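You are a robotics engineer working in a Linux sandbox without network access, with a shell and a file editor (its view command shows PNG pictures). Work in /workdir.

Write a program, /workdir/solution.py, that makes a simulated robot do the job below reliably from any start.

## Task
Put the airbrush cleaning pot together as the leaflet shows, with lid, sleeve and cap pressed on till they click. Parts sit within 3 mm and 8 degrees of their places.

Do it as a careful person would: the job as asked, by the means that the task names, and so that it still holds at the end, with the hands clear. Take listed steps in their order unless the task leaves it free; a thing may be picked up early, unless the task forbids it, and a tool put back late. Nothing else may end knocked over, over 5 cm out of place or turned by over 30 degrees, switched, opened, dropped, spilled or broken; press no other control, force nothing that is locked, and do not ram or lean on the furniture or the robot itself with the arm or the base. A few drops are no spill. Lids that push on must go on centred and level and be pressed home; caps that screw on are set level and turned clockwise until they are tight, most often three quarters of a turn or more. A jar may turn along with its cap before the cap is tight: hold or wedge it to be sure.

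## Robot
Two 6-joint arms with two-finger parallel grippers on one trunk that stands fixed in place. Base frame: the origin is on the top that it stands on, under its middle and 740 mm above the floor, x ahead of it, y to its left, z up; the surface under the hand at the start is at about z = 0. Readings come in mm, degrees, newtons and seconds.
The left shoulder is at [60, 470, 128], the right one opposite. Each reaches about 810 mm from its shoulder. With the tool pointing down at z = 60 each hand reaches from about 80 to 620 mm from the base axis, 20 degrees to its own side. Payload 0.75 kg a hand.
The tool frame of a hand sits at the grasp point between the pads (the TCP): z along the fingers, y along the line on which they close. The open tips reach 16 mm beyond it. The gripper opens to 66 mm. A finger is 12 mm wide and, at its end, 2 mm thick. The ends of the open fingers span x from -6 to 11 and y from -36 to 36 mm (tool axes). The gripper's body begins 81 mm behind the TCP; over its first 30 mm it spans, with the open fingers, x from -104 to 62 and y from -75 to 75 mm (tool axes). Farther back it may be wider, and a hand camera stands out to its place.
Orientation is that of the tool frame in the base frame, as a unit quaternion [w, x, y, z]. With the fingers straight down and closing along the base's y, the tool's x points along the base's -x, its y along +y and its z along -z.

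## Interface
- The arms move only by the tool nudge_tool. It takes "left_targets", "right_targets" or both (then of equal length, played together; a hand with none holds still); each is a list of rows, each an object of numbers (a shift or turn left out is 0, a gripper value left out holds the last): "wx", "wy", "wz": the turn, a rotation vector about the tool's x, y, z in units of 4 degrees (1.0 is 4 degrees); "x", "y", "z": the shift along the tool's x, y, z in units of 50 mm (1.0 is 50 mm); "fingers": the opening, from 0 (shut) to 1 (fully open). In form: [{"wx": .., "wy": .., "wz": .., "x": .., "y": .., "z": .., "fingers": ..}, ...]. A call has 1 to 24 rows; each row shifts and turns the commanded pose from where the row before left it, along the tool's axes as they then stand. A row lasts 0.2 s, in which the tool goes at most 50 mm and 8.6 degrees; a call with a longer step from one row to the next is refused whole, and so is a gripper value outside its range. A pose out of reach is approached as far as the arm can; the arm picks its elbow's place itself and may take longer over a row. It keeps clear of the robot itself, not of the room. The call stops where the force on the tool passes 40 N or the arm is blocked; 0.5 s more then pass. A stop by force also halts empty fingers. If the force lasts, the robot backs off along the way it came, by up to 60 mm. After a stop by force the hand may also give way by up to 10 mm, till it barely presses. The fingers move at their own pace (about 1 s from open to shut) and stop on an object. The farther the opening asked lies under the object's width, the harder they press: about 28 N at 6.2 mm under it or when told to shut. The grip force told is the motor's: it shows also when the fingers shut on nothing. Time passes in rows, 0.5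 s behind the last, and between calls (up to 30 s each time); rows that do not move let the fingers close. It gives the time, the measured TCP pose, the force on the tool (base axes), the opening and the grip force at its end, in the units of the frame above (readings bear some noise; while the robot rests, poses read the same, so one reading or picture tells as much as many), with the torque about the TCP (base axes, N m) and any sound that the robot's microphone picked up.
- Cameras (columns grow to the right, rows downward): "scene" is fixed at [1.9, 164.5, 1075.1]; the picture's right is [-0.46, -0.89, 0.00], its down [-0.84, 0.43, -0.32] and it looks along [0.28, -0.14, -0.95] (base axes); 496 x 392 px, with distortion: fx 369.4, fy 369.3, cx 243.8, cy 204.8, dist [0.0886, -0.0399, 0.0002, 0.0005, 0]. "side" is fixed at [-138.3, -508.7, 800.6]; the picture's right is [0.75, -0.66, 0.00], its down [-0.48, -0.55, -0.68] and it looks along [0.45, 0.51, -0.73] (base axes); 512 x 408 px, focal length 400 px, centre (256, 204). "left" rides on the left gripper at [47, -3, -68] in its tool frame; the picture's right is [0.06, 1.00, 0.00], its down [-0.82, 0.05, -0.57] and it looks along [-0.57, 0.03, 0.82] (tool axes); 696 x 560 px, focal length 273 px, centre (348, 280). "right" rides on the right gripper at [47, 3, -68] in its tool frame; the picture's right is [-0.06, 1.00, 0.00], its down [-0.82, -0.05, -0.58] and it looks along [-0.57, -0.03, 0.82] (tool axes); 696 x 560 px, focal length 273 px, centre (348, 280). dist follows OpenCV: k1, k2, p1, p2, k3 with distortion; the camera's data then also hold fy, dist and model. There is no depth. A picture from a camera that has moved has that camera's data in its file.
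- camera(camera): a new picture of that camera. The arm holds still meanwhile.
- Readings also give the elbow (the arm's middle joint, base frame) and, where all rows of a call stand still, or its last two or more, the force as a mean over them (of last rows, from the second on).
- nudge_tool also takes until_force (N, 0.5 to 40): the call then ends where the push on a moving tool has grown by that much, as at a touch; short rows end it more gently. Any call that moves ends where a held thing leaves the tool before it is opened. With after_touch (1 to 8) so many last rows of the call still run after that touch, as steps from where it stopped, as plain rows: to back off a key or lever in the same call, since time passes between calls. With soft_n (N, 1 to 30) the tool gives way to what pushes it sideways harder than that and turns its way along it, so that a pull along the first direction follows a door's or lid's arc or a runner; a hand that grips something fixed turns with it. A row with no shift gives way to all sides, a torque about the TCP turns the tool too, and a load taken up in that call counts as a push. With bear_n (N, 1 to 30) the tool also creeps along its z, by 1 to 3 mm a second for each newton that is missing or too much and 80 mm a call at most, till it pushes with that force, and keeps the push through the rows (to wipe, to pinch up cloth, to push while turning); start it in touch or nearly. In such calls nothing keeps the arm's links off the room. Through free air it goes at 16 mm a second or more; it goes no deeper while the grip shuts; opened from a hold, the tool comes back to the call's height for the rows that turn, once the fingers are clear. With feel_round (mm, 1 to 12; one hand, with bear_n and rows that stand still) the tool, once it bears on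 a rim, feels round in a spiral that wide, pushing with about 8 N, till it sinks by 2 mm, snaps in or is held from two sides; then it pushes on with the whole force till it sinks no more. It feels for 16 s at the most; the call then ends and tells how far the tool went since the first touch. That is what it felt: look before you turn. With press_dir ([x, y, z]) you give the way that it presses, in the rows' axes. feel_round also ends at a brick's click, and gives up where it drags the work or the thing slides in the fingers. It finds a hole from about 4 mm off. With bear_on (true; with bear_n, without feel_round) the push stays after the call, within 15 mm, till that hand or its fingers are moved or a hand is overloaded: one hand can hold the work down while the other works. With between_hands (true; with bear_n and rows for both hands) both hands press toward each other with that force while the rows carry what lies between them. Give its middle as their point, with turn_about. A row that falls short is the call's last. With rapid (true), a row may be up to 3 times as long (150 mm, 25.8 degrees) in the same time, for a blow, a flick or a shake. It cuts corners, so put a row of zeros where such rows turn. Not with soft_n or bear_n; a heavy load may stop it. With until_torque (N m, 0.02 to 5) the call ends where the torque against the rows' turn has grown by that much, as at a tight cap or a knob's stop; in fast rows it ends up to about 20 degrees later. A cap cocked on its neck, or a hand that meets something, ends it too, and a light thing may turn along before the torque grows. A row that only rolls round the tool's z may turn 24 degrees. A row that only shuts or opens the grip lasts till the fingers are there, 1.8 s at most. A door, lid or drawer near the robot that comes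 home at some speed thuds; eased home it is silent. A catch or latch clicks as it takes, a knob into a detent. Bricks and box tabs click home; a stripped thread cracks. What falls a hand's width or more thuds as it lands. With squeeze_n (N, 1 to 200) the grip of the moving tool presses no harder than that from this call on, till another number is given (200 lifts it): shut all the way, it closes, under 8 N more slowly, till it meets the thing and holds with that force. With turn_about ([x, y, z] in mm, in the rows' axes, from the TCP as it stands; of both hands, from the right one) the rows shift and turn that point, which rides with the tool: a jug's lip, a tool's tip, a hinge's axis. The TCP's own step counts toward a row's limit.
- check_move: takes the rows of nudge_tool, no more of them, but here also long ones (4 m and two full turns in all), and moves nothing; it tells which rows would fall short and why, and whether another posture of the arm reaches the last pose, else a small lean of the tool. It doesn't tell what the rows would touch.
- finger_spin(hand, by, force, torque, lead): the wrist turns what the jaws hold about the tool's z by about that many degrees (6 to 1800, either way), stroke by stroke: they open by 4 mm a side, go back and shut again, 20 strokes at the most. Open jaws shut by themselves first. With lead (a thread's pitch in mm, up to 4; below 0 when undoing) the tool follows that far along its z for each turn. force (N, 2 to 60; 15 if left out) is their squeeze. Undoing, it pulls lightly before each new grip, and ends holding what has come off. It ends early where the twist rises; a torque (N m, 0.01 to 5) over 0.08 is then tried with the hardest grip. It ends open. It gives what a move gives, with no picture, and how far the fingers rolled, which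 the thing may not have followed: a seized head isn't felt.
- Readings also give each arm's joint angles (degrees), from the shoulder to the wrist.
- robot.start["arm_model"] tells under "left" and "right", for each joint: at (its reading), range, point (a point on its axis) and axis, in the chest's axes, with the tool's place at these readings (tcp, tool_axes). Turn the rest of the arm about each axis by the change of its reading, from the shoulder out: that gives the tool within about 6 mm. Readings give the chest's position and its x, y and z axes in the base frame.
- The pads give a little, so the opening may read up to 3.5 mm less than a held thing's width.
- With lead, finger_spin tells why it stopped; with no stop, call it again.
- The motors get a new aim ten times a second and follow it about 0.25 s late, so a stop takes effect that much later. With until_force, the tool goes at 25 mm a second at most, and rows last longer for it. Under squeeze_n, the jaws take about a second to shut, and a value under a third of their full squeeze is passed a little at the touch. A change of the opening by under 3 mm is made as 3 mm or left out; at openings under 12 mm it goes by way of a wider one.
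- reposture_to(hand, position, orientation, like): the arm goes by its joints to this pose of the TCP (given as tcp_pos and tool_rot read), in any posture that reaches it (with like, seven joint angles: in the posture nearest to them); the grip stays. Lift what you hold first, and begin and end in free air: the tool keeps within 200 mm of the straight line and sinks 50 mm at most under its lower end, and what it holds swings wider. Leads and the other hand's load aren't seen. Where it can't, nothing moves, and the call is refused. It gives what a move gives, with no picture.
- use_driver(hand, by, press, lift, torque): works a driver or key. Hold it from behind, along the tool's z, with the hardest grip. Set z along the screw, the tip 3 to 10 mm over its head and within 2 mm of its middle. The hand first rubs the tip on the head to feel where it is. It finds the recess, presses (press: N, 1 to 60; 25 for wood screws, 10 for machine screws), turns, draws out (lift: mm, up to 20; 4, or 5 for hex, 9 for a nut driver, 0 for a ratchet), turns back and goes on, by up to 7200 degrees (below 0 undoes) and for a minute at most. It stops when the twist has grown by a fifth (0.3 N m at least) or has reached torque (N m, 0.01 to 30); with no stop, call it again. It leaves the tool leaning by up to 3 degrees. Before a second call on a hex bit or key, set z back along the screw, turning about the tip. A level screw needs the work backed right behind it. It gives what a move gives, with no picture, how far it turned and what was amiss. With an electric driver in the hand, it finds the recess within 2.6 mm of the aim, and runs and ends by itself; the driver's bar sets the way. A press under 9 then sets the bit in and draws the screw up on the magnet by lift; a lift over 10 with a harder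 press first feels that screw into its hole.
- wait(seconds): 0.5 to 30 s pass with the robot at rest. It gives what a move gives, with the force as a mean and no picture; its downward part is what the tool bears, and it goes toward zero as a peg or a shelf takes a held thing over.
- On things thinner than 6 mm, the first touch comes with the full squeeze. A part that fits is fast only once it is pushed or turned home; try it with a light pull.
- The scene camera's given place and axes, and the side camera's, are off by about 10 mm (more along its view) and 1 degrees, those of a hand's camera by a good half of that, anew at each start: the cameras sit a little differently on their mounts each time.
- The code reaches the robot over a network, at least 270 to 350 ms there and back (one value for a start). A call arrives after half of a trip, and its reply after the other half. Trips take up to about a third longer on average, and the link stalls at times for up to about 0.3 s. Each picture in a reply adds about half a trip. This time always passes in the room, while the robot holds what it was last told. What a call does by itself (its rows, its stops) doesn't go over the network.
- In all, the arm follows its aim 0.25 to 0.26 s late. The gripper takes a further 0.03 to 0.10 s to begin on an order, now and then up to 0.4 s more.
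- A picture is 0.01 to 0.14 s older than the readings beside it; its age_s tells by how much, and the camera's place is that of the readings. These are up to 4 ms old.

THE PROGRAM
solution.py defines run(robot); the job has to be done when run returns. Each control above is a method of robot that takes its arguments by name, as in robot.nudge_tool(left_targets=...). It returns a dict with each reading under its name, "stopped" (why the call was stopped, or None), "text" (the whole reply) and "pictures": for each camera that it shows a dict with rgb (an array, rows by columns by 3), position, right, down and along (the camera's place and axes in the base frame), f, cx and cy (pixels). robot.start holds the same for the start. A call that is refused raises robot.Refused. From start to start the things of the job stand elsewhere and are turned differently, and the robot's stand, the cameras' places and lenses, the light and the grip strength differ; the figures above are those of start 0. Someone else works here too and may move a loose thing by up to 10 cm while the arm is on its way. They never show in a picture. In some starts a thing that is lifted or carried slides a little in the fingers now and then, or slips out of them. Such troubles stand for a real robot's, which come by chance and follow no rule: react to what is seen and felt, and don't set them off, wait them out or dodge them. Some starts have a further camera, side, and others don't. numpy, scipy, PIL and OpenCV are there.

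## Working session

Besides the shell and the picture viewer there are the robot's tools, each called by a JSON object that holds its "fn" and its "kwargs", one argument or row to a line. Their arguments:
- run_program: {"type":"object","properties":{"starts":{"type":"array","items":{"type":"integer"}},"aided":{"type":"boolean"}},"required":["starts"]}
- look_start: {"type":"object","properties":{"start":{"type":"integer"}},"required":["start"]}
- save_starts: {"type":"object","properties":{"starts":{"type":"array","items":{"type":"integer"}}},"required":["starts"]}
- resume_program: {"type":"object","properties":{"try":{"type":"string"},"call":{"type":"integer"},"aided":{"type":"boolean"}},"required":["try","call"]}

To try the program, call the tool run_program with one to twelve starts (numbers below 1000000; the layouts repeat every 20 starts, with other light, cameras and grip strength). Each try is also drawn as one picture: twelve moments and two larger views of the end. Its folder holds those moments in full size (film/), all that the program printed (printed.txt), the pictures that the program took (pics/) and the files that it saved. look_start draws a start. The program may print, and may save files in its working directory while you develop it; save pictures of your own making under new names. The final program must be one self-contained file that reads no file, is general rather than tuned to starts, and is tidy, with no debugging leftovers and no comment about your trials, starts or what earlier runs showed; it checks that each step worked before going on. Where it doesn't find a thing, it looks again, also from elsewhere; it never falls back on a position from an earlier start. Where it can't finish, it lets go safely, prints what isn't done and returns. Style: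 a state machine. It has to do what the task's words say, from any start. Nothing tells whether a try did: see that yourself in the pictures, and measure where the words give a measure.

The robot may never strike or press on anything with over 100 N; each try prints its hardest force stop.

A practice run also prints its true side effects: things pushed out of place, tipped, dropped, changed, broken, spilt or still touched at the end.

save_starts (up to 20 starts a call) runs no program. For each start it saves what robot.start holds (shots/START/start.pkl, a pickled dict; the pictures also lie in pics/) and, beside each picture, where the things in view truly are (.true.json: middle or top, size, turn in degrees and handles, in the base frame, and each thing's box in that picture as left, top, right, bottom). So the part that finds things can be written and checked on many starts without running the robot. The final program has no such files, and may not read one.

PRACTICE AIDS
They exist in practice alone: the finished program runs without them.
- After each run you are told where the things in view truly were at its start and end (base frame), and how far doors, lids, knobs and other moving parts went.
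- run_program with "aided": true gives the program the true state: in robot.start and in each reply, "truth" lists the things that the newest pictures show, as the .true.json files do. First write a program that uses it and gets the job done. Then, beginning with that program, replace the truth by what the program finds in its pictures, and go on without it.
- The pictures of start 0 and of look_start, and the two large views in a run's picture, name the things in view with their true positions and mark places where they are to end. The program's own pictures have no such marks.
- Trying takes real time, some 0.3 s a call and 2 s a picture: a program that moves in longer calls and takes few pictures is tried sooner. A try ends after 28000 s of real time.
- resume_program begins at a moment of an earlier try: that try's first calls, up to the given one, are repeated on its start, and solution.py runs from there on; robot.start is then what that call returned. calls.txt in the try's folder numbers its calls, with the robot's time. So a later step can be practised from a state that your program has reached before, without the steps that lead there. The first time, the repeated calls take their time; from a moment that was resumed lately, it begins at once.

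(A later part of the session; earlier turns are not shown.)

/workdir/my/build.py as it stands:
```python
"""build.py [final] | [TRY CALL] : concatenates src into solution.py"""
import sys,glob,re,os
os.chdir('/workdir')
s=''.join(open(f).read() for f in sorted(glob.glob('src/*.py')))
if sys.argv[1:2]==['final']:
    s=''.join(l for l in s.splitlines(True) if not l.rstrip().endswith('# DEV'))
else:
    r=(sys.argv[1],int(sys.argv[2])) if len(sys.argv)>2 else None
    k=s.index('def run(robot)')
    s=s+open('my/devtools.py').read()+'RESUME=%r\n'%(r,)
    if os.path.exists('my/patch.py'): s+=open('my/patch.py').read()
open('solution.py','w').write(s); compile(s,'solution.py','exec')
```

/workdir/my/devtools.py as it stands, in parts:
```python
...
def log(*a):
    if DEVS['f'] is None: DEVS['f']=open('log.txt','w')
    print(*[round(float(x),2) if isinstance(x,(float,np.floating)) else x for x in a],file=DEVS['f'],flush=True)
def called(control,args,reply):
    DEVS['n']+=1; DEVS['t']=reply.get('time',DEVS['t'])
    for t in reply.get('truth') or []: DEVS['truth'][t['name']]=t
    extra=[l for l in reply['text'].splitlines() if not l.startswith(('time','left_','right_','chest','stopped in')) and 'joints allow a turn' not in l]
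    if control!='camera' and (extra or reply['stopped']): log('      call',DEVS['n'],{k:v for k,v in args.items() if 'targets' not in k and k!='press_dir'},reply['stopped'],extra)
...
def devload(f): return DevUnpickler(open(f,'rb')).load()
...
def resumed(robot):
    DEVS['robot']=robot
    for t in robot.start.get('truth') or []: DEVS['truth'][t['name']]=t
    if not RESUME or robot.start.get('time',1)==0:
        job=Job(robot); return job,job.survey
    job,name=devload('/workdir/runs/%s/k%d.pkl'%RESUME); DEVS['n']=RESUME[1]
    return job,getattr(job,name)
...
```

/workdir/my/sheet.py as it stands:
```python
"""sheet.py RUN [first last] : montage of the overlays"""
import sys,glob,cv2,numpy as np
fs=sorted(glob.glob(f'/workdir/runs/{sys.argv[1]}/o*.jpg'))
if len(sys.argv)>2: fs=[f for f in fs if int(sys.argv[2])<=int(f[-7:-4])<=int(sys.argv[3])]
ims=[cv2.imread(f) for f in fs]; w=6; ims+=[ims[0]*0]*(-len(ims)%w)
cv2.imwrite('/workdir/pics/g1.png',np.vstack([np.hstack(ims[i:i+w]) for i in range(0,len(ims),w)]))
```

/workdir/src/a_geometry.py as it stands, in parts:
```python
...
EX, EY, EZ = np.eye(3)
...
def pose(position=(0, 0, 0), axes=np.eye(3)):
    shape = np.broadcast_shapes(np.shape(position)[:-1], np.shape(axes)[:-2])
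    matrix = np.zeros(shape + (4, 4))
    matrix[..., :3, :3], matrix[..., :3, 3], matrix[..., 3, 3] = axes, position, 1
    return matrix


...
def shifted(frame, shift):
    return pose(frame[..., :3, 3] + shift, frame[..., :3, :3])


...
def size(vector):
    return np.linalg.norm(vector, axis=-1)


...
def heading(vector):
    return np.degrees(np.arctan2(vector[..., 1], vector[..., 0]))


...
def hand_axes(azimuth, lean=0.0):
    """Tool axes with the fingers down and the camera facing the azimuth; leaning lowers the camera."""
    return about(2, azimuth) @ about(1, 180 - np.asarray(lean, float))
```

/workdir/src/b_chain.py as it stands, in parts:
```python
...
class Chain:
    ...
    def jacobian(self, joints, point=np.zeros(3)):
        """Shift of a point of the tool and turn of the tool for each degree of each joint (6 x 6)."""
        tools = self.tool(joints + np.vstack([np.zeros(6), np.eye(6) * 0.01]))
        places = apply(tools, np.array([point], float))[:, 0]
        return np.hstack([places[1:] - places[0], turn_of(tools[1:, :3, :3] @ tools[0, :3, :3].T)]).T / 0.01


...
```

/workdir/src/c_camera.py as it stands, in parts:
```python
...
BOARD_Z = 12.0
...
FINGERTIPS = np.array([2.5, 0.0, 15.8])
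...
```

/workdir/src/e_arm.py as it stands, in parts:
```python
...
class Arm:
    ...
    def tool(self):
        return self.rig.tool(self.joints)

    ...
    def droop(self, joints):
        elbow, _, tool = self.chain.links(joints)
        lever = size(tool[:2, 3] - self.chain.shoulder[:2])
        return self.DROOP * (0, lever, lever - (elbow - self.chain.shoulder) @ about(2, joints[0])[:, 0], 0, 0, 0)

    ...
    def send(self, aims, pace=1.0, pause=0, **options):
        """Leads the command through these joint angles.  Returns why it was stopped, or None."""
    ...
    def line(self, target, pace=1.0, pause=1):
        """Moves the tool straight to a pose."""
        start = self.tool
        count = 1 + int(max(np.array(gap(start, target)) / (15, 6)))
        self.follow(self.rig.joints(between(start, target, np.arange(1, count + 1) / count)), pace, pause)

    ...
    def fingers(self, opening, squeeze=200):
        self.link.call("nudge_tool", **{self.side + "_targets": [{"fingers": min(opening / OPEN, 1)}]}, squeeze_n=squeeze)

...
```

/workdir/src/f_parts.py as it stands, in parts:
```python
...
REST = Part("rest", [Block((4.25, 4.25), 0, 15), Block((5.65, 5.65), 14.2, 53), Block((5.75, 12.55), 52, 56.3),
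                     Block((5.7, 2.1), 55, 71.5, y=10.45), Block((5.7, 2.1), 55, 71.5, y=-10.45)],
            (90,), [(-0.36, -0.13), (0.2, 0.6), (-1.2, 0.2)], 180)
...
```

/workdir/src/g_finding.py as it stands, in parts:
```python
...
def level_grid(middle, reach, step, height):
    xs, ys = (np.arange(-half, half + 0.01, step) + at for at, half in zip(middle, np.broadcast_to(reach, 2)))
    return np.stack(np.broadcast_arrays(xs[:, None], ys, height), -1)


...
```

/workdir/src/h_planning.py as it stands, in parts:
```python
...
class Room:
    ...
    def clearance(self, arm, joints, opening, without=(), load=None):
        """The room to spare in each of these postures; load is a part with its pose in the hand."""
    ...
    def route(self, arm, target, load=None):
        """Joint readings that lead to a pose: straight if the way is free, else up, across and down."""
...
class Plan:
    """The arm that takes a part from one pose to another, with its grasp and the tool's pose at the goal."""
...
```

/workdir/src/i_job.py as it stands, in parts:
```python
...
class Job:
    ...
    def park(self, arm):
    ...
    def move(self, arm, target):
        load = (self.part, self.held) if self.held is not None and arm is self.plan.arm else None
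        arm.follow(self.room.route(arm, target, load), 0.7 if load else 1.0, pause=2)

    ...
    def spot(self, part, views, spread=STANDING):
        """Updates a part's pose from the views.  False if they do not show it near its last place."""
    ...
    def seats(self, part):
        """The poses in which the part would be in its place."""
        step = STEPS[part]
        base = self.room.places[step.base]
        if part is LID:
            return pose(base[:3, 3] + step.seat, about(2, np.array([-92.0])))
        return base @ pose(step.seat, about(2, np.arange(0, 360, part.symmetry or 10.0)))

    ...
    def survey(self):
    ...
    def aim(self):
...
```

```bash
cd /workdir; for s in 1 3 2; do echo START $s; sed -n '/== choose/,$p' runs/011_start$s/log.txt | cut -c1-330; done
```

```text
START 1
== choose None call 36 t 71.6
== approach lid call 36 t 71.6
   0 spot jar 1.0 0.1 0.46 0.39
jar [221.45  41.08  12.  ] [244.8   36.84  11.98] 0 1 0.06 0.09
jar [331.45 -31.42  12.  ] [341.44 -21.49  11.83] 0 1 1.0 0.1
plan lid left 2.31 lean 20 bend109 q4  -16 q5  35 q6   38 | lean 20 bend 58 q4   -6 q5  62 q6   17 |
   1 spot lid 1.0 0.98 0.24 0.1
== pick lid call 42 t 100.5
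grip [ 0.5   0.57 -0.85] 30.5 27.0 [ 4.1 -2.4  0.6]
   2 held lid 0.93 [ 0.52  0.24 -1.28  0.16 -0.1   0.35]
== carry lid call 51 t 112.1
== aim lid call 52 t 116.6
   3 held lid 0.74 [ 0.71  0.25 -2.59  0.32 -0.97  0.6 ]
   4 held lid 0.93 [ 0.71  0.25 -2.61  0.36 -0.94  3.85]
== insert lid call 55 t 119.1
over [ 0.11 -0.33  0.43] [-0.38 -0.12 11.57 -0.17  0.26 -0.37] [-1.   3.1 -7. ]
bear [ 5.16  1.42  4.22  0.97 -1.4  -1.05] [  8.2 -13.5   9.3]
bear 14 [ 6.6   1.98  3.79  1.86 -2.89 -0.74] [ 4.2 -6.2 16.7]
bear 22 [10.53  3.62  4.08  2.63 -4.56 -0.61] [ 2.9 -2.5 25.5]
bear 30 [14.47  5.52  2.34  3.58 -6.2  -0.62] [ 3.9 -5.2 33.7]
   5 held lid 0.25 [ 1.83  0.78 -0.59  2.45 -5.2   4.46]
then [ 15.44   5.85   4.48   5.47 -10.56  -0.05] []
== release lid call 66 t 137.7
      call 70 {'squeeze_n': 200} None ["left hand out of reach, approached as far as the arm can: row 1 (row 1: the arm can't take that pose from this posture; short by 0.0 mm and 3.0 degrees)"]
== check lid call 70 t 144.8
   6 check lid 0.79 [ 0.07 -0.48  0.19 -0.14 -0.23  0.46]
   TRUTH lid [-1.0, -1.0, 50.0] y-86.0 t0; filter [-49.0, -42.0, -35.0] y-163.0 t0; jar [345. -22.  57.]
== choose lid call 71 t 144.8
== approach sleeve call 71 t 144.8
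TROUBLE no plan
== recover sleeve call 71 t 144.8
START 3
== choose None call 36 t 71.7
== approach lid call 36 t 71.7
   0 spot jar 0.91 0.49 1.79 0.81
plan lid left 3.08 lean 20 bend 80 q4   13 q5  74 q6 -131 | lean 20 bend 52 q4  -23 q5  77 q6   73 |
   1 spot lid 0.97 0.95 0.56 0.16
== pick lid call 42 t 102.3
grip [-0.12  0.52 -0.7 ] 31.1 26.0 [-0.8  2.7 -0.3]
   2 held lid 0.94 [ 1.1  -0.47 -1.2   0.4  -0.04  0.11]
== carry lid call 53 t 115.9
== aim lid call 55 t 127.5
   3 held lid 0.96 [ 1.09 -0.43 -1.19  0.38 -0.05  0.15]
   4 held lid 0.93 [ 1.08 -0.43 -1.18  0.39 -0.06  0.16]
== insert lid call 58 t 129.6
over [ 0.32 -0.27 -0.41] [-0.17 -0.26 12.42 -0.13  0.18  0.09] [-1.8  1.7  1.5]
bear [ 1.99  0.67  5.64  0.07 -0.47  0.29] [ 3.2 -4.4  8.3]
bear 14 [ 2.95  0.89  4.47  0.31 -1.21  0.7 ] [ 8.6 -7.7 17.6]
bear 22 [ 3.88  1.06  4.22  0.62 -2.04  1.07] [ 5.7 -2.8 27.1]
bear 30 [ 5.79  1.52  3.85  1.18 -3.29  1.3 ] [ 7.4 -2.8 35.8]
   5 held lid 0.51 [-1.17 -0.67 -1.37  0.76  5.75 -1.03]
then [3.56 1.24 3.53 1.52 2.52 0.16] []
== release lid call 65 t 143.8
== check lid call 69 t 149.8
   6 check lid 0.97 [-0.11  0.21  0.23 -0.25  0.46 -0.3 ]
   TRUTH lid [1.0, 1.0, 50.0] y-92.0 t0; jar [348.  12.  57.]
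== choose lid call 70 t 149.8
== approach sleeve call 70 t 149.8
TROUBLE no plan
== recover sleeve call 70 t 149.8
START 2
== choose None call 36 t 72.4
== approach lid call 36 t 72.4
   0 spot jar 0.89 0.75 0.82 0.6
plan lid left 1.73 lean 10 bend114 q4   -0 q5  44 q6  -14 | lean 10 bend 56 q4   -5 q5  74 q6    9 |
   1 spot lid 0.95 0.98 0.45 0.1
== pick lid call 42 t 101.0
grip [ 0.57 -0.46  0.75] 31.0 25.8 [ 1.8 -6.4  0.2]
   2 held lid 0.94 [ 1.59  0.86  0.57 -0.34  0.2   0.39]
== carry lid call 51 t 112.7
== aim lid call 52 t 117.2
   3 held lid 0.92 [ 1.57  0.84  0.57 -0.41  0.23  0.44]
   4 held lid 0.93 [ 1.58  0.83  0.56 -0.45  0.21  0.42]
== insert lid call 55 t 119.2
over [-0.29  0.    0.5 ] [ 0.05  0.35 11.49  0.07  0.2   0.49] [ 1.  -1.4  3.9]
bear [ 0.62  1.15 -0.4   0.3  -0.25  0.41] [-2.   3.6  5.4]
bear 14 [ 1.72  1.89 -0.73  0.88 -1.03  0.34] [ 4.3 -5.9 20.5]
      call 68 {'bear_n': 22} None ['heard: snap']
bear 22 [ 2.49  2.12 -2.86  1.4  -1.93  0.27] [ 0.8  0.7 26.5]
bear 30 [ 3.55  2.9  -2.9   1.9  -2.64 -0.  ] [ 2.4  1.6 34.1]
   5 held lid 0.96 [-0.12 -0.21  2.33 -2.59  3.62  0.55]
then [ 1.77  1.81 -1.26 -0.23  0.77  0.15] []
== release lid call 70 t 142.1
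== check lid call 74 t 148.2
   6 check lid 0.95 [ 2.02  1.54 -1.05 -0.34  0.4   1.17]
   TRUTH lid [0.0, 0.0, 49.0] y-91.0 t0; jar [335.   8.  57.]
== choose lid call 75 t 148.2
== approach sleeve call 75 t 148.2
plan sleeve left 8.0 lean 36 bend 83 q4  -27 q5  23 q6 -142 | lean 54 bend 87 q4  -72 q5  36 q6   96 |
   7 spot sleeve 0.96 1.0 0.28 0.17
== pick sleeve call 79 t 158.2
grip [-0.43 -0.08 -0.74] 13.0 16.5 [-2.6  4.   3.1]
   8 held sleeve 0.41 [-1.45 -0.4  -1.3  -0.39  2.19  0.02]
== carry sleeve call 87 t 169.1
== aim sleeve call 89 t 180.6
   9 held sleeve 0.4 [-0.8  -1.32 -1.49 -0.92  0.7   0.02]
   10 lid lid 0.93 [-0.02  0.07 -0.27 -0.01 -0.08  0.01]
   11 held sleeve 0.99 [-0.65 -0.11 -1.63 -0.4  -0.03  0.01]
   12 lid lid 0.9 [ 0.04 -0.16  0.11  0.06  0.09  0.05]
== insert sleeve call 92 t 183.8
over [-0.05  0.3  -0.98] [ 0.27  0.06 12.98  0.27 -0.03  0.25] [1.6 0.5 3.3]
bear [ 4.04  0.41  7.91  0.44 -1.16  0.32] [1.9 0.1 9.1]
      call 103 {'bear_n': 10, 'feel_round': 3} stopped in row 10 (left hand): it sank and bears again, or is held from two sides; the commanded pose is now the measured one ['the left tool went since the first touch: [1.0, -0.2, -6.7]']
feel [ 4.28  1.67  1.01  0.62 -1.63  0.24] [ 2.9 -1.3  2.2]
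bear 14 [10.77  3.66  0.92  1.39 -4.25  0.28] [-1.2  4.2 16.6]
bear 22 [14.77  4.39  2.12  1.84 -6.07  0.22] [-4.3  7.1 25.3]
bear 30 [18.86  6.11  3.61  2.46 -8.15  0.32] [-7.8  8.7 35.9]
   13 held sleeve 0.0 [-0.65 -0.11 -1.63 -0.4  -0.03  0.01]
then [18.86  6.11  3.61  2.46 -8.15  0.32] []
== release sleeve call 107 t 209.0
== check sleeve call 111 t 215.5
   14 check sleeve 0.23 [-0.18  0.48  1.35 -1.31  0.18 -0.  ]
   TRUTH lid [0.0, 0.0, 49.0] y-89.0 t0; sleeve [1.0, -31.0, 55.0] y13.0 t0; jar [335.  10.  57.]
== choose sleeve call 112 t 215.5
== approach rest call 112 t 215.5
plan rest left 7.24 lean 36 bend131 q4   42 q5  54 q6   54 | lean 54 bend 97 q4  -71 q5  42 q6  100 |
      call 114 {} stopped in row 13 (left hand): the force on the tool passed its limit at 40 N (the readings are from after the stop); the commanded pose is now the measured one ['stops so far: 1, the hardest at 40 N']
TROUBLE the left arm was stopped: stopped in row 13 (left hand): the force on the tool passed its limit at 40 N (the readings are from after the stop); the commanded pose is now the measured one
== recover rest call 114 t 220.6
      call 115 {'squeeze_n': 200} None ['stops so far: 1, the hardest at 40 N']
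      call 116 {} None ['stops so far: 1, the hardest at 40 N']
      call 117 {} None ['stops so far: 1, the hardest at 40 N']
      call 119 {} None ['stops so far: 1, the hardest at 40 N']
      call 121 {} None ['stops so far: 1, the hardest at 40 N']
rest [196.01 257.13  12.  ] [243.54 269.72  18.17] -165 0 0.9 0.89
rest [196.01 257.13  12.  ] [243.53 269.7   18.16] -165 0 0.91 0.89
rest [196.01 257.13  12.  ] [171.88 259.39  17.72] -1 0 0.44 0.64
== approach rest call 122 t 235.9
plan rest left 7.24 lean 36 bend131 q4   42 q5  54 q6   54 | lean 54 bend 97 q4  -71 q5  42 q6  100 |
      call 123 {'squeeze_n': 200} None ['stops so far: 1, the hardest at 40 N']
      call 124 {} None ['stops so far: 1, the hardest at 40 N']
      call 125 {} None ['stops so far: 1, the hardest at 40 N']
   15 spot rest 0.77 0.99 0.35 0.32
== pick rest call 126 t 248.3
      call 127 {'squeeze_n': 200} None ['stops so far: 1, the hardest at 40 N']
      call 128 {} None ['stops so far: 1, the hardest at 40 N']
      call 129 {} None ['stops so far: 1, the hardest at 40 N']
      call 130 {} None ['stops so far: 1, the hardest at 40 N']
      call 131 {} None ['stops so far: 1, the hardest at 40 N']
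      call 132 {'squeeze_n': 28} None ['stops so far: 1, the hardest at 40 N']
grip [-0.51  0.73 -0.33] 11.0 28.3 [-0.6 -4.1  0.4]
      call 133 {} None ['stops so far: 1, the hardest at 40 N']
   16 held rest 0.94 [-0.13 -0.1   0.09 -0.26  2.41 -0.76]
== carry rest call 134 t 259.2
      call 135 {} None ['stops so far: 1, the hardest at 40 N']
      call 136 {} None ['stops so far: 1, the hardest at 40 N']
== aim rest call 136 t 268.3
   17 held rest 0.98 [ 0.44 -0.01 -0.19 -0.19  1.37 -0.69]
   18 lid lid 0.15 [-2.45  0.43 -0.08  0.06  0.05  3.56]
      call 138 {} None ['stops so far: 1, the hardest at 40 N']
   19 held rest 0.97 [ 0.55 -0.02 -0.22 -0.2   1.18 -0.62]
   20 lid lid 0.1 [ 1.58 -2.15  0.12 -0.11  0.12 -5.02]
== insert rest call 139 t 270.7
      call 140 {} None ['stops so far: 1, the hardest at 40 N']
      call 141 {} None ['stops so far: 1, the hardest at 40 N']
      call 142 {} None ['stops so far: 1, the hardest at 40 N']
      call 143 {} None ['stops so far: 1, the hardest at 40 N']
      call 144 {} None ['stops so far: 1, the hardest at 40 N']
      call 145 {} None ['stops so far: 1, the hardest at 40 N']
      call 146 {} None ['stops so far: 1, the hardest at 40 N']
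      call 147 {} None ['stops so far: 1, the hardest at 40 N']
      call 148 {} None ['stops so far: 1, the hardest at 40 N']
      call 149 {} None ['stops so far: 1, the hardest at 40 N']
      call 150 {} None ['stops so far: 1, the hardest at 40 N']
      call 151 {} None ['stops so far: 1, the hardest at 40 N']
over [1.96 0.24 0.71] [ 0.24 -1.96 16.29  0.09 -0.01 -0.85] [ 7.7 -5.9 -1.8]
      call 152 {'bear_n': 6} None ['stops so far: 1, the hardest at 40 N']
bear [ 1.85 -0.86 -0.82  1.02 -0.9  -0.88] [ 1.5 -0.5  4.8]
   21 held rest 0.98 [ 0.57 -0.02 -0.33 -0.19  0.96 -0.66]
then [ 1.88 -0.86 -0.94  1.03 -1.12 -0.92] []
== release rest call 153 t 287.4
      call 154 {} None ['stops so far: 1, the hardest at 40 N']
      call 155 {'squeeze_n': 200} None ['stops so far: 1, the hardest at 40 N']
      call 156 {} None ['stops so far: 1, the hardest at 40 N']
      call 157 {'squeeze_n': 200} None ['stops so far: 1, the hardest at 40 N']
== check rest call 157 t 293.6
   22 check rest 0.09 [-2.55  5.71  3.94  9.58  2.31 -6.8 ]
   TRUTH lid [0.0, 0.0, 49.0] y-162.0 t0; sleeve [-31.0, -9.0, 55.0] y-48.0 t0; jar [217.  47.  57.]
== choose rest call 158 t 293.6
== approach felt call 158 t 293.6
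plan felt right 3.87 lean 25 bend 95 q4   28 q5  41 q6  114 | lean 25 bend 59 q4   22 q5  68 q6  118 |
      call 159 {} None ['stops so far: 1, the hardest at 40 N']
      call 160 {'squeeze_n': 200} None ['stops so far: 1, the hardest at 40 N']
      call 161 {} None ['stops so far: 1, the hardest at 40 N']
   23 spot felt 1.0 1.0 0.31 0.0
== pick felt call 162 t 305.9
      call 163 {'squeeze_n': 200} None ['stops so far: 1, the hardest at 40 N']
      call 164 {} None ['stops so far: 1, the hardest at 40 N']
      call 165 {} None ['stops so far: 1, the hardest at 40 N']
      call 166 {} None ['stops so far: 1, the hardest at 40 N']
      call 167 {} None ['stops so far: 1, the hardest at 40 N']
      call 168 {} None ['stops so far: 1, the hardest at 40 N']
      call 169 {} None ['stops so far: 1, the hardest at 40 N']
      call 170 {} None ['stops so far: 1, the hardest at 40 N']
      call 171 {'squeeze_n': 10} None ['stops so far: 1, the hardest at 40 N']
grip [ 0.36 -0.11  0.03] 19.4 5.7 [ 0.   2.1 -0.6]
      call 172 {} None ['stops so far: 1, the hardest at 40 N']
   24 held felt 0.22 [ 0.04  0.5  -0.24 -1.73 -0.29  0.14]
== carry felt call 173 t 320.4
      call 174 {} None ['stops so far: 1, the hardest at 40 N']
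== aim felt call 174 t 324.1
   25 held felt 0.29 [-0.19  0.46 -0.34 -1.77 -0.49  0.14]
   26 lid lid 0.09 [-1.12 -1.32 -0.03  0.03 -0.02  1.18]
      call 176 {} None ['stops so far: 1, the hardest at 40 N']
   27 held felt 0.2 [-0.29  0.41 -0.58 -2.17 -0.6   0.14]
   28 lid lid 0.1 [ 0.47 -1.55 -0.04  0.01 -0.09  0.85]
== insert felt call 177 t 326.6
      call 178 {} None ['stops so far: 1, the hardest at 40 N']
      call 179 {} None ['stops so far: 1, the hardest at 40 N']
      call 180 {} None ['stops so far: 1, the hardest at 40 N']
      call 181 {} None ['stops so far: 1, the hardest at 40 N']
over [ 0.15  0.31 -0.68] [-0.22 -0.21 14.69 -0.01 -0.02 -0.19] [ 2.6  1.6 -5.5]
      call 182 {'bear_n': 6} None ['stops so far: 1, the hardest at 40 N']
bear [ 1.51  0.65 -0.73  0.58 -1.55  0.02] [6.3 7.6 3.7]
   29 held felt 0.18 [-0.34  0.43 -0.87 -3.56 -0.66  0.15]
then [ 1.45  0.69 -1.02 -0.81 -1.61  0.01] []
== release felt call 183 t 334.4
      call 184 {} None ['stops so far: 1, the hardest at 40 N']
      call 185 {'squeeze_n': 200} None ['stops so far: 1, the hardest at 40 N']
      call 186 {} None ['stops so far: 1, the hardest at 40 N']
      call 187 {'squeeze_n': 200} None ['stops so far: 1, the hardest at 40 N']
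== check felt call 187 t 341.4
   30 check felt 0.32 [-0.88  2.43 -1.48 -0.5  -2.7   0.  ]
   TRUTH lid [0.0, 0.0, 49.0] y-162.0 t0; sleeve [-31.0, -9.0, 55.0] y-48.0 t0; jar [217.  47.  57.]
== choose felt call 188 t 341.4
== approach cap call 188 t 341.4
plan cap right 6.2 lean 48 bend 44 q4  -52 q5  64 q6   91 | lean 48 bend 86 q4   53 q5  37 q6  -76 |
      call 189 {'squeeze_n': 200} None ['stops so far: 1, the hardest at 40 N']
      call 190 {} None ['stops so far: 1, the hardest at 40 N']
      call 191 {} None ['stops so far: 1, the hardest at 40 N']
   31 spot cap 0.97 1.0 0.31 0.01
== pick cap call 192 t 351.1
      call 193 {'squeeze_n': 200} None ['stops so far: 1, the hardest at 40 N']
      call 194 {} stopped in row 5 (right hand): the force on the tool passed its limit at 40 N (the readings are from after the stop); the commanded pose is now the measured one ['stops so far: 2, the hardest at 40 N']
TROUBLE the right arm was stopped: stopped in row 5 (right hand): the force on the tool passed its limit at 40 N (the readings are from after the stop); the commanded pose is now the measured one
== recover cap call 194 t 354.7
      call 195 {'squeeze_n': 200} None ['stops so far: 2, the hardest at 40 N']
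      call 196 {} None ['stops so far: 2, the hardest at 40 N']
      call 197 {} None ['stops so far: 2, the hardest at 40 N']
      call 199 {} None ['stops so far: 2, the hardest at 40 N']
      call 200 {} None ['stops so far: 2, the hardest at 40 N']
      call 202 {} None ['stops so far: 2, the hardest at 40 N']
      call 203 {} None ['stops so far: 2, the hardest at 40 N']
cap [321.14 118.62  12.  ] [308.61 111.04  11.79] 0 1 0.61 0.51
cap [321.14 118.62  12.  ] [303.71 122.48  31.1 ] -84 0 0.28 0.51
cap [321.14 118.62  12.  ] [305.91  98.75  30.96] 91 0 0.3 0.57
cap [508.64  58.62   0.  ] [519.79  58.58  19.41] -179 0 0.55 0.78
cap [508.64  58.62   0.  ] [497.21  58.37  19.41] 1 0 0.54 0.87
cap [508.64  58.62   0.  ] [518.63  55.62  19.41] 169 0 0.52 0.74
== approach cap call 204 t 378.4
TROUBLE no plan
== recover cap call 204 t 378.4
```

View /workdir/runs/011_start2/film.png

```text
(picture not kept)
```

```bash
cd /workdir; cat my/ld.py; cat > my/t1.py <<'E'
exec(open('my/lv.py').read())
job,name=devload('runs/011_start2/k112.pkl')
arm=job.arms[0]; room=job.room
print(arm.joints, job.link.reply['left_joint angles'], arm.opening)
plan=Plan(room,REST,room.places[REST],job.seats(REST))
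t=shifted(room.places[REST]@plan.grasp,EZ*38)
r=room.route(arm,t); print(np.array(r))
P=np.array([arm.joints]+r)
for a,b in zip(P,P[1:]):
    q=np.linspace(a,b,12); print(room.clearance(arm,q,66), arm.rig.tool(q)[:,2,3])
job2,_=devload('runs/011_start2/k114.pkl'); print(job2.arms[0].joints, job2.link.reply['left_joint angles'], job2.arms[0].tool)
for k in (92,107,111):
    j,_=devload('runs/011_start2/k%d.pkl'%k); print(k,j.arms[0].joints, j.link.reply['left_joint angles'])
E
python my/t1.py; python my/sheet.py 011_start2 0 23
```

```text
import os; os.environ['OMP_NUM_THREADS']='1'; os.environ['OPENBLAS_NUM_THREADS']='1'
import glob,sys
exec(''.join(open(f).read() for f in sorted(glob.glob('/workdir/src/*.py')))+open('/workdir/my/devtools.py').read())
def log(*a): print(*[round(float(x),2) if isinstance(x,(float,np.floating)) else x for x in a])
[-45.9   19.93 104.06 -89.66  36.28 114.3 ] [45.9, 19.9, 0.0, 104.1, 89.7, 36.2, -114.4] 66.0
[[-45.89  18.15 102.96 -85.68  36.61 109.4 ]
 [-45.87  16.51 101.68 -81.75  37.14 104.53]
 [-81.46 -18.12 130.22  32.45  77.25  75.09]
 [-81.49 -13.59 135.64  34.33  69.36  68.75]
 [-81.53  -7.25 139.84  37.54  61.27  61.25]]
[-0.74  0.86  2.45  4.05  5.65  7.24  8.83 10.42 12.01 13.59 14.63 14.63] [120.62 122.22 123.82 125.41 127.   128.6  130.19 131.78 133.36 134.95 136.54 138.12]
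[14.63 14.63 14.63 15.05 15.75 16.45 17.98 18.73 19.95 20.23 20.31 20.47] [138.12 139.72 141.32 142.91 144.51 146.1  147.69 149.28 150.87 152.45 154.04 155.62]
[ 20.47   9.3   20.35  28.78  50.22  35.09  32.36  33.99  44.25  61.39  82.2  100.11] [155.62 149.02 140.32 130.72 121.48 113.88 109.11 108.21 112.03 121.09 135.66 155.62]
[100.11  99.81  99.57  99.39  99.27  99.21  99.21  99.28  96.18  80.45  76.43  72.42] [155.62 151.58 147.54 143.5  139.45 135.41 131.37 127.34 123.3  119.28 115.26 111.24]
[72.42 68.4  64.37 60.33 56.29 52.26 48.21 44.17 40.14 36.1  32.07 28.04] [111.24 107.22 103.19  99.16  95.13  91.09  87.05  83.01  78.97  74.93  70.89  66.86]
[-62.02  -1.3  115.36 -26.54  54.88  93.26] [62.1, -1.3, 0.0, 115.4, 26.4, 54.9, -93.2] [[  0.73   0.66  -0.17 172.22]
 [  0.58  -0.74  -0.34 107.34]
 [ -0.35   0.15  -0.93 120.35]
 [  0.     0.     0.     1.  ]]
92 [-47.71  19.26  97.34 -69.98  36.96  94.5 ] [47.7, 19.3, 0.0, 97.3, 69.9, 37.0, -94.5]
107 [-48.04  22.51  99.6  -91.22  35.04 115.8 ] [48.1, 22.5, 0.0, 99.6, 91.2, 34.9, -115.8]
111 [-45.9   19.93 104.06 -89.66  36.28 114.3 ] [45.9, 19.9, 0.0, 104.1, 89.7, 36.2, -114.4]
```

View /workdir/pics/g1.png

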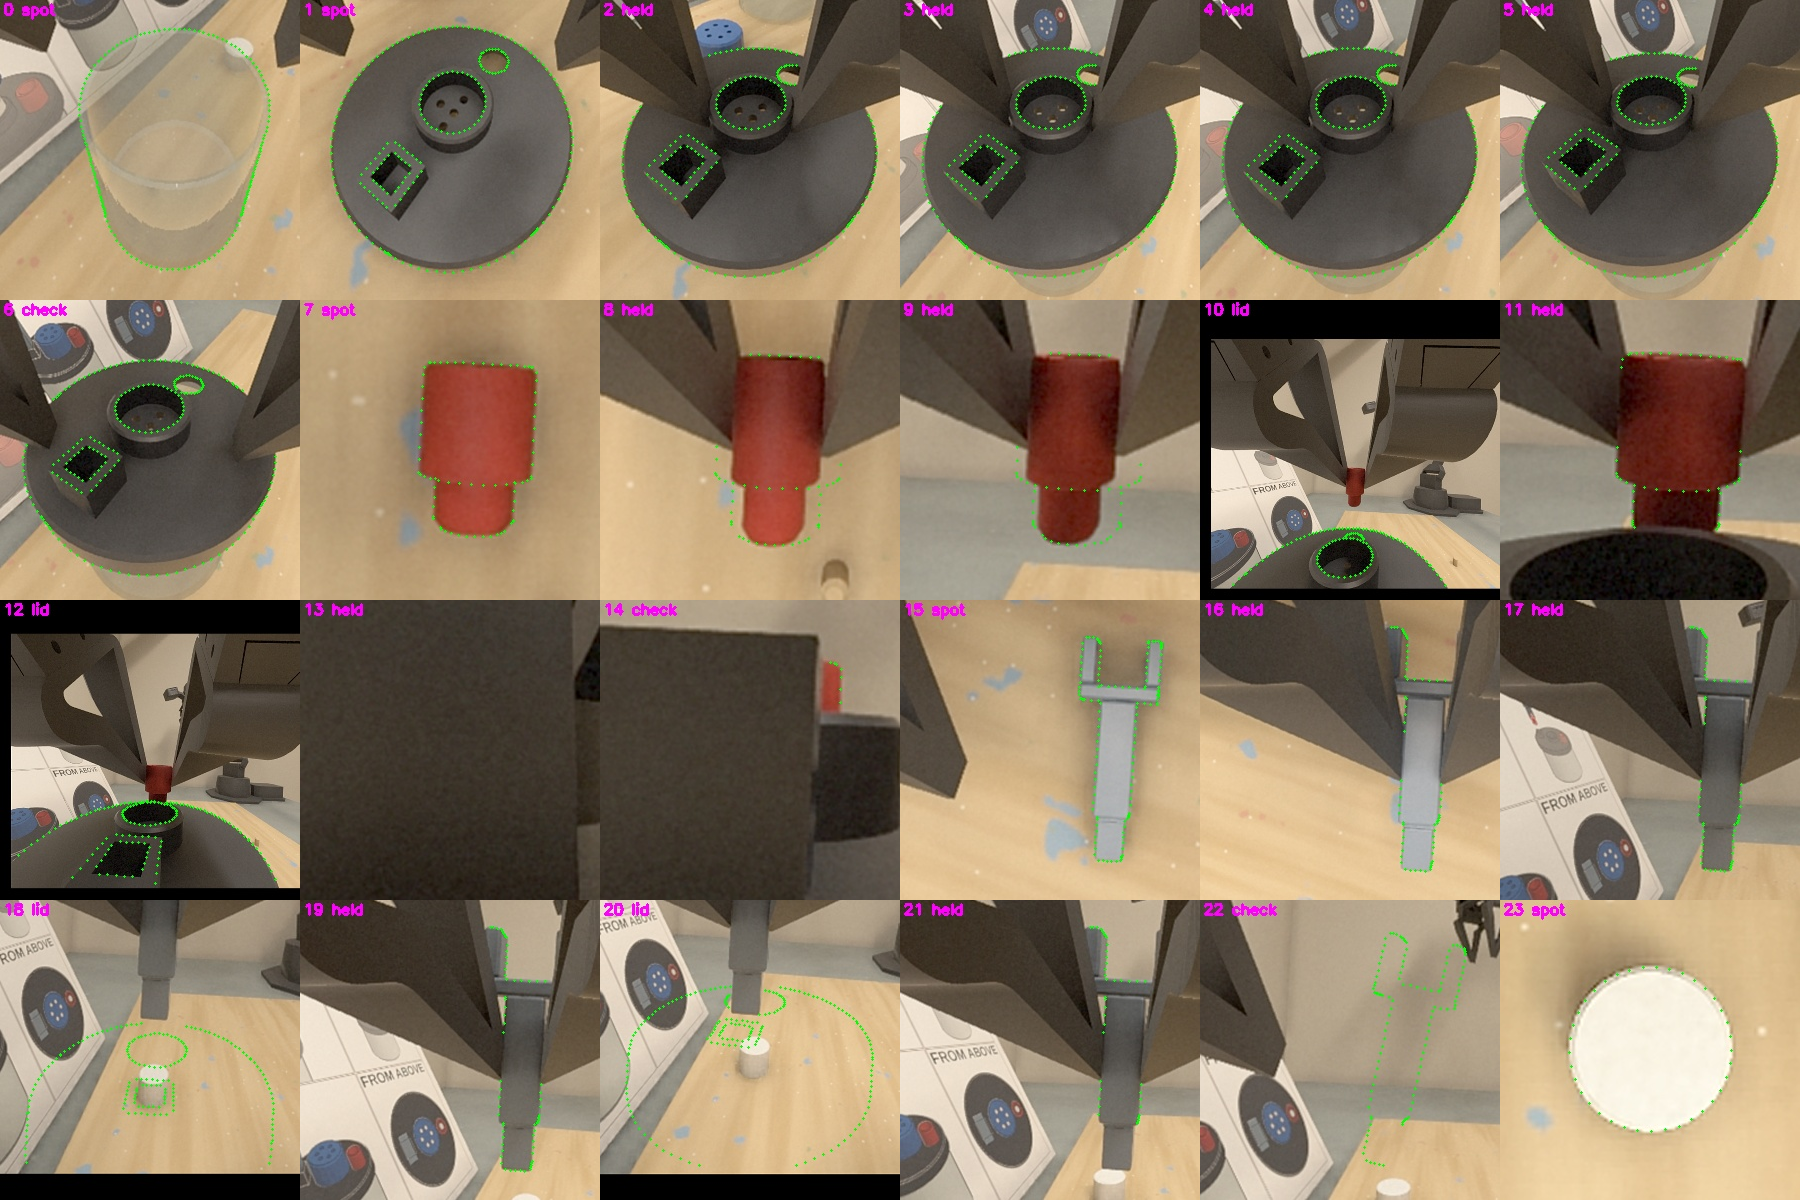

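```bash
cd /workdir
sed -i "s/'stopped in'))/'stopped in','stops so far'))/" my/devtools.py
cat > my/patch.py <<'E'
def run(robot):
    job, state = resumed(robot)
    if state.__name__=='survey': job.survey()
    room=job.room; D=[]
    for arm,way in zip(job.arms,(1,-1)):
        arm.fingers(0)
        g=level_grid(room.board.middle+(0,way*120,0),(100,100),10,BOARD_Z+20).reshape(-1,3)
        free=np.min([size((g-p[:3,3])[:,:2])-q.radius for q,p in room.places.items()],0); spot=g[free.argmax()]; spot[2]=BOARD_Z
        K0=np.radians([43,265,227,10.4,37.1,10.4])*1000
        for az,lean in ((0,0),(70,25)):
            T=pose(spot,hand_axes(heading(spot-arm.chain.shoulder)+way*az,lean))@pose(-FINGERTIPS)
            job.move(arm,shifted(T,EZ*60)); arm.line(shifted(T,EZ*6),.5); arm.line(shifted(T,EZ*-2),.2)
            q0=arm.joints; a0=arm.aim.copy(); J=arm.chain.jacobian(q0,FINGERTIPS)[:3]
            for F in [(0,0,0),(0,0,4),(0,0,8),(0,0,12),(0,0,16),(3,0,16),(-3,0,16),(0,3,16),(0,-3,16),(0,0,20),(0,0,10),(0,0,0)]:
                st=arm.send([a0+np.degrees(J.T@(np.array(F)*(1,1,-1)))/K0],.3,pause=4)
                r=job.link.reply; Jt=arm.chain.jacobian(arm.joints)
                tau=np.degrees(Jt[:3].T@arm.force)/1000+Jt[3:].T@np.array(r[arm.side+'_torque'])
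                log(F,'dq',arm.joints-q0,'wind',arm.aim-arm.joints+arm.droop(arm.joints),'tau',tau,'F',arm.force)
                D.append((arm.side,az,arm.aim-arm.joints+arm.droop(arm.joints),tau))
                if st: break
            arm.line(shifted(T,EZ*60),.5)
        job.park(arm)
    pickle.dump(D,open('K.pkl','wb'))
E
python my/build.py 011_start2 36
```

```text
(no output)
```

{"fn": "resume_program", "kwargs": {
  "try": "011_start2",
  "call": 36,
  "aided": true
}}

```text
start 2: the program crashed; ended at 109 s after 17 calls; force stops 0; side effects: none; picture: runs/012_start2/film.png
truly, at the start (base frame, mm): glass jar middle [334.0, 11.0, 57.0], turned -103.0 degrees; forked rest middle [207.0, 259.0, 18.0], turned -165.0 degrees; felt filter middle [348.0, -105.0, 22.0], turned -105.0 degrees; pot lid middle [210.0, 160.0, 26.0], turned -79.0 degrees; rubber inlet sleeve middle [170.0, -99.0, 21.0], turned -180.0 degrees; filter cap middle [307.0, 110.0, 24.0], turned 36.0 degrees; work board middle [254.0, -2.0, 12.0], turned -90.0 degrees; cleaning pot leaflet middle [521.0, 3.0, 133.0], turned -92.0 degrees
truly, at the end (base frame, mm): glass jar middle [334.0, 11.0, 57.0], turned -103.0 degrees; forked rest middle [207.0, 259.0, 18.0], turned -165.0 degrees; felt filter middle [348.0, -105.0, 22.0], turned -105.0 degrees; pot lid middle [210.0, 160.0, 26.0], turned -79.0 degrees; rubber inlet sleeve middle [170.0, -99.0, 21.0], turned -180.0 degrees; filter cap middle [307.0, 110.0, 24.0], turned 36.0 degrees; work board middle [254.0, -2.0, 12.0], turned -90.0 degrees; cleaning pot leaflet middle [521.0, 3.0, 133.0], turned -92.0 degrees
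Traceback (most recent call last):
  File "solution.py", line 1485, in run
    job.move(arm,shifted(T,EZ*60)); arm.line(shifted(T,EZ*6),.5); arm.line(shifted(T,EZ*-2),.2)
    ~~~~~~~~^^^^^^^^^^^^^^^^^^^^^^
  File "solution.py", line 1200, in move
    arm.follow(self.room.route(arm, target, load), 0.7 if load else 1.0, pause=2)
               ~~~~~~~~~~~~~~~^^^^^^^^^^^^^^^^^^^
  File "solution.py", line 1080, in route
    raise Trouble(f"the {arm.side} arm has no free way")
<run_path>.Trouble: the left arm has no free way
```

```bash
cd /workdir; cut -c1-250 runs/012_start2/log.txt | head -24; cat > my/k1.py <<'E'
import pickle,numpy as np,sys
np.set_printoptions(precision=2,suppress=True)
for f in sys.argv[1:]:
  D=pickle.load(open(f,'rb'))
  for side in ('left','right'):
    W=np.array([d[2] for d in D if d[0]==side]); T=np.array([d[3] for d in D if d[0]==side]); g=np.array([d[1] for d in D if d[0]==side])
    for j in range(6):
        A=np.c_[np.radians(W[:,j]),g==0,g!=0]; x=np.linalg.lstsq(A,-T[:,j],rcond=None)[0]; print(side,j,x,'rms',np.std(A@x+T[:,j]).round(3),'range',np.ptp(W[:,j]).round(2))
E
python my/k1.py runs/012_start2/K.pkl
```

```text
(0, 0, 0) dq [0. 0. 0. 0. 0. 0.] wind [-0.19  0.92  0.42 -0.14 -0.21 -0.2 ] tau [ 0.82 -4.69 -3.36  0.2  -0.16  0.01] F [ 2.4 -2.4 10.5]
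(0, 0, 4) dq [0. 0. 0. 0. 0. 0.] wind [-0.19  1.32  0.69  0.13 -0.23 -0.19] tau [ 0.12 -4.91 -3.25  0.03 -0.23  0.06] F [ 0.7 -1.4 10.5]
(0, 0, 8) dq [-0.12  0.03 -0.04  0.28  0.04 -0.25] wind [-0.07  1.69  0.99  0.12 -0.28  0.06] tau [ 0.09 -7.55 -5.48 -0.12 -0.5   0.02] F [ 1.2 -4.3 16.3]
(0, 0, 12) dq [-0.18 -0.08  0.15  0.43 -0.24 -0.28] wind [-0.01  2.18  1.07  0.24 -0.02  0.09] tau [  0.05 -10.2   -8.64  -0.3   -1.64  -0.03] F [  2.2 -10.1  20.9]
(0, 0, 16) dq [-0.18 -0.07  0.14  0.43 -0.22  0.05] wind [-0.01  2.57  1.35  0.51 -0.06 -0.23] tau [ -0.62 -11.55  -8.69  -0.39  -1.1    0.04] F [ 0.4 -7.8 24.4]
(3, 0, 16) dq [-0.09 -0.09  0.23  2.28 -0.24 -0.37] wind [ 1.69  2.57  1.21  1.74 -0.31  0.23] tau [ -4.13 -11.32  -8.79  -1.97  -1.3   -0.06] F [ -7.  -10.3  23.6]
(-3, 0, 16) dq [-0.31 -0.19  0.33 -0.23  0.12 -0.05] wind [-1.67  2.7   1.22 -1.92 -0.14 -0.18] tau [  4.56 -11.1   -6.55   2.1   -0.2    0.19] F [10.1  2.2 23.9]
(0, 3, 16) dq [-0.68 -0.13  0.28  0.76  0.45 -0.3 ] wind [0.87 2.7  1.47 1.02 0.23 0.12] tau [ -2.55 -10.08  -6.14  -1.22  -0.47   0.02] F [-5.4 -1.5 20.9]
(0, -3, 16) dq [-0.47 -0.16  0.33  0.19  0.35 -0.24] wind [-0.09  2.58  0.9  -0.09 -1.6   0.05] tau [  0.43 -10.13  -2.57   0.23   2.7    0.07] F [-1.1 11.3 25.4]
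(0, 0, 20) dq [-0.57 -0.17  0.35  0.44  0.21 -0.35] wind [ 0.38  3.06  1.4   0.77 -0.51  0.18] tau [ -1.13 -13.    -8.44  -0.71  -0.35   0.02] F [-1.6 -4.1 28.3]
(0, 0, 10) dq [-0.49 -0.16  0.32  0.26  0.27 -0.13] wind [ 0.3   2.06  0.76  0.27 -0.52 -0.06] tau [-0.82 -9.22 -4.31 -0.34  0.94  0.05] F [-2.3  3.  21.3]
(0, 0, 0) dq [-0.33 -0.13  0.23 -0.19  0.32 -0.09] wind [ 0.14  1.04  0.19  0.05 -0.53 -0.11] tau [ 0.17 -2.04  1.91  0.22  2.38  0.02] F [-1.7 10.7  7.2]Traceback (most recent call last):
  File "/workdir/my/k1.py", line 4, in <module>
    D=pickle.load(open(f,'rb'))
                  ~~~~^^^^^^^^
FileNotFoundError: [Errno 2] No such file or directory: 'runs/012_start2/K.pkl'
```

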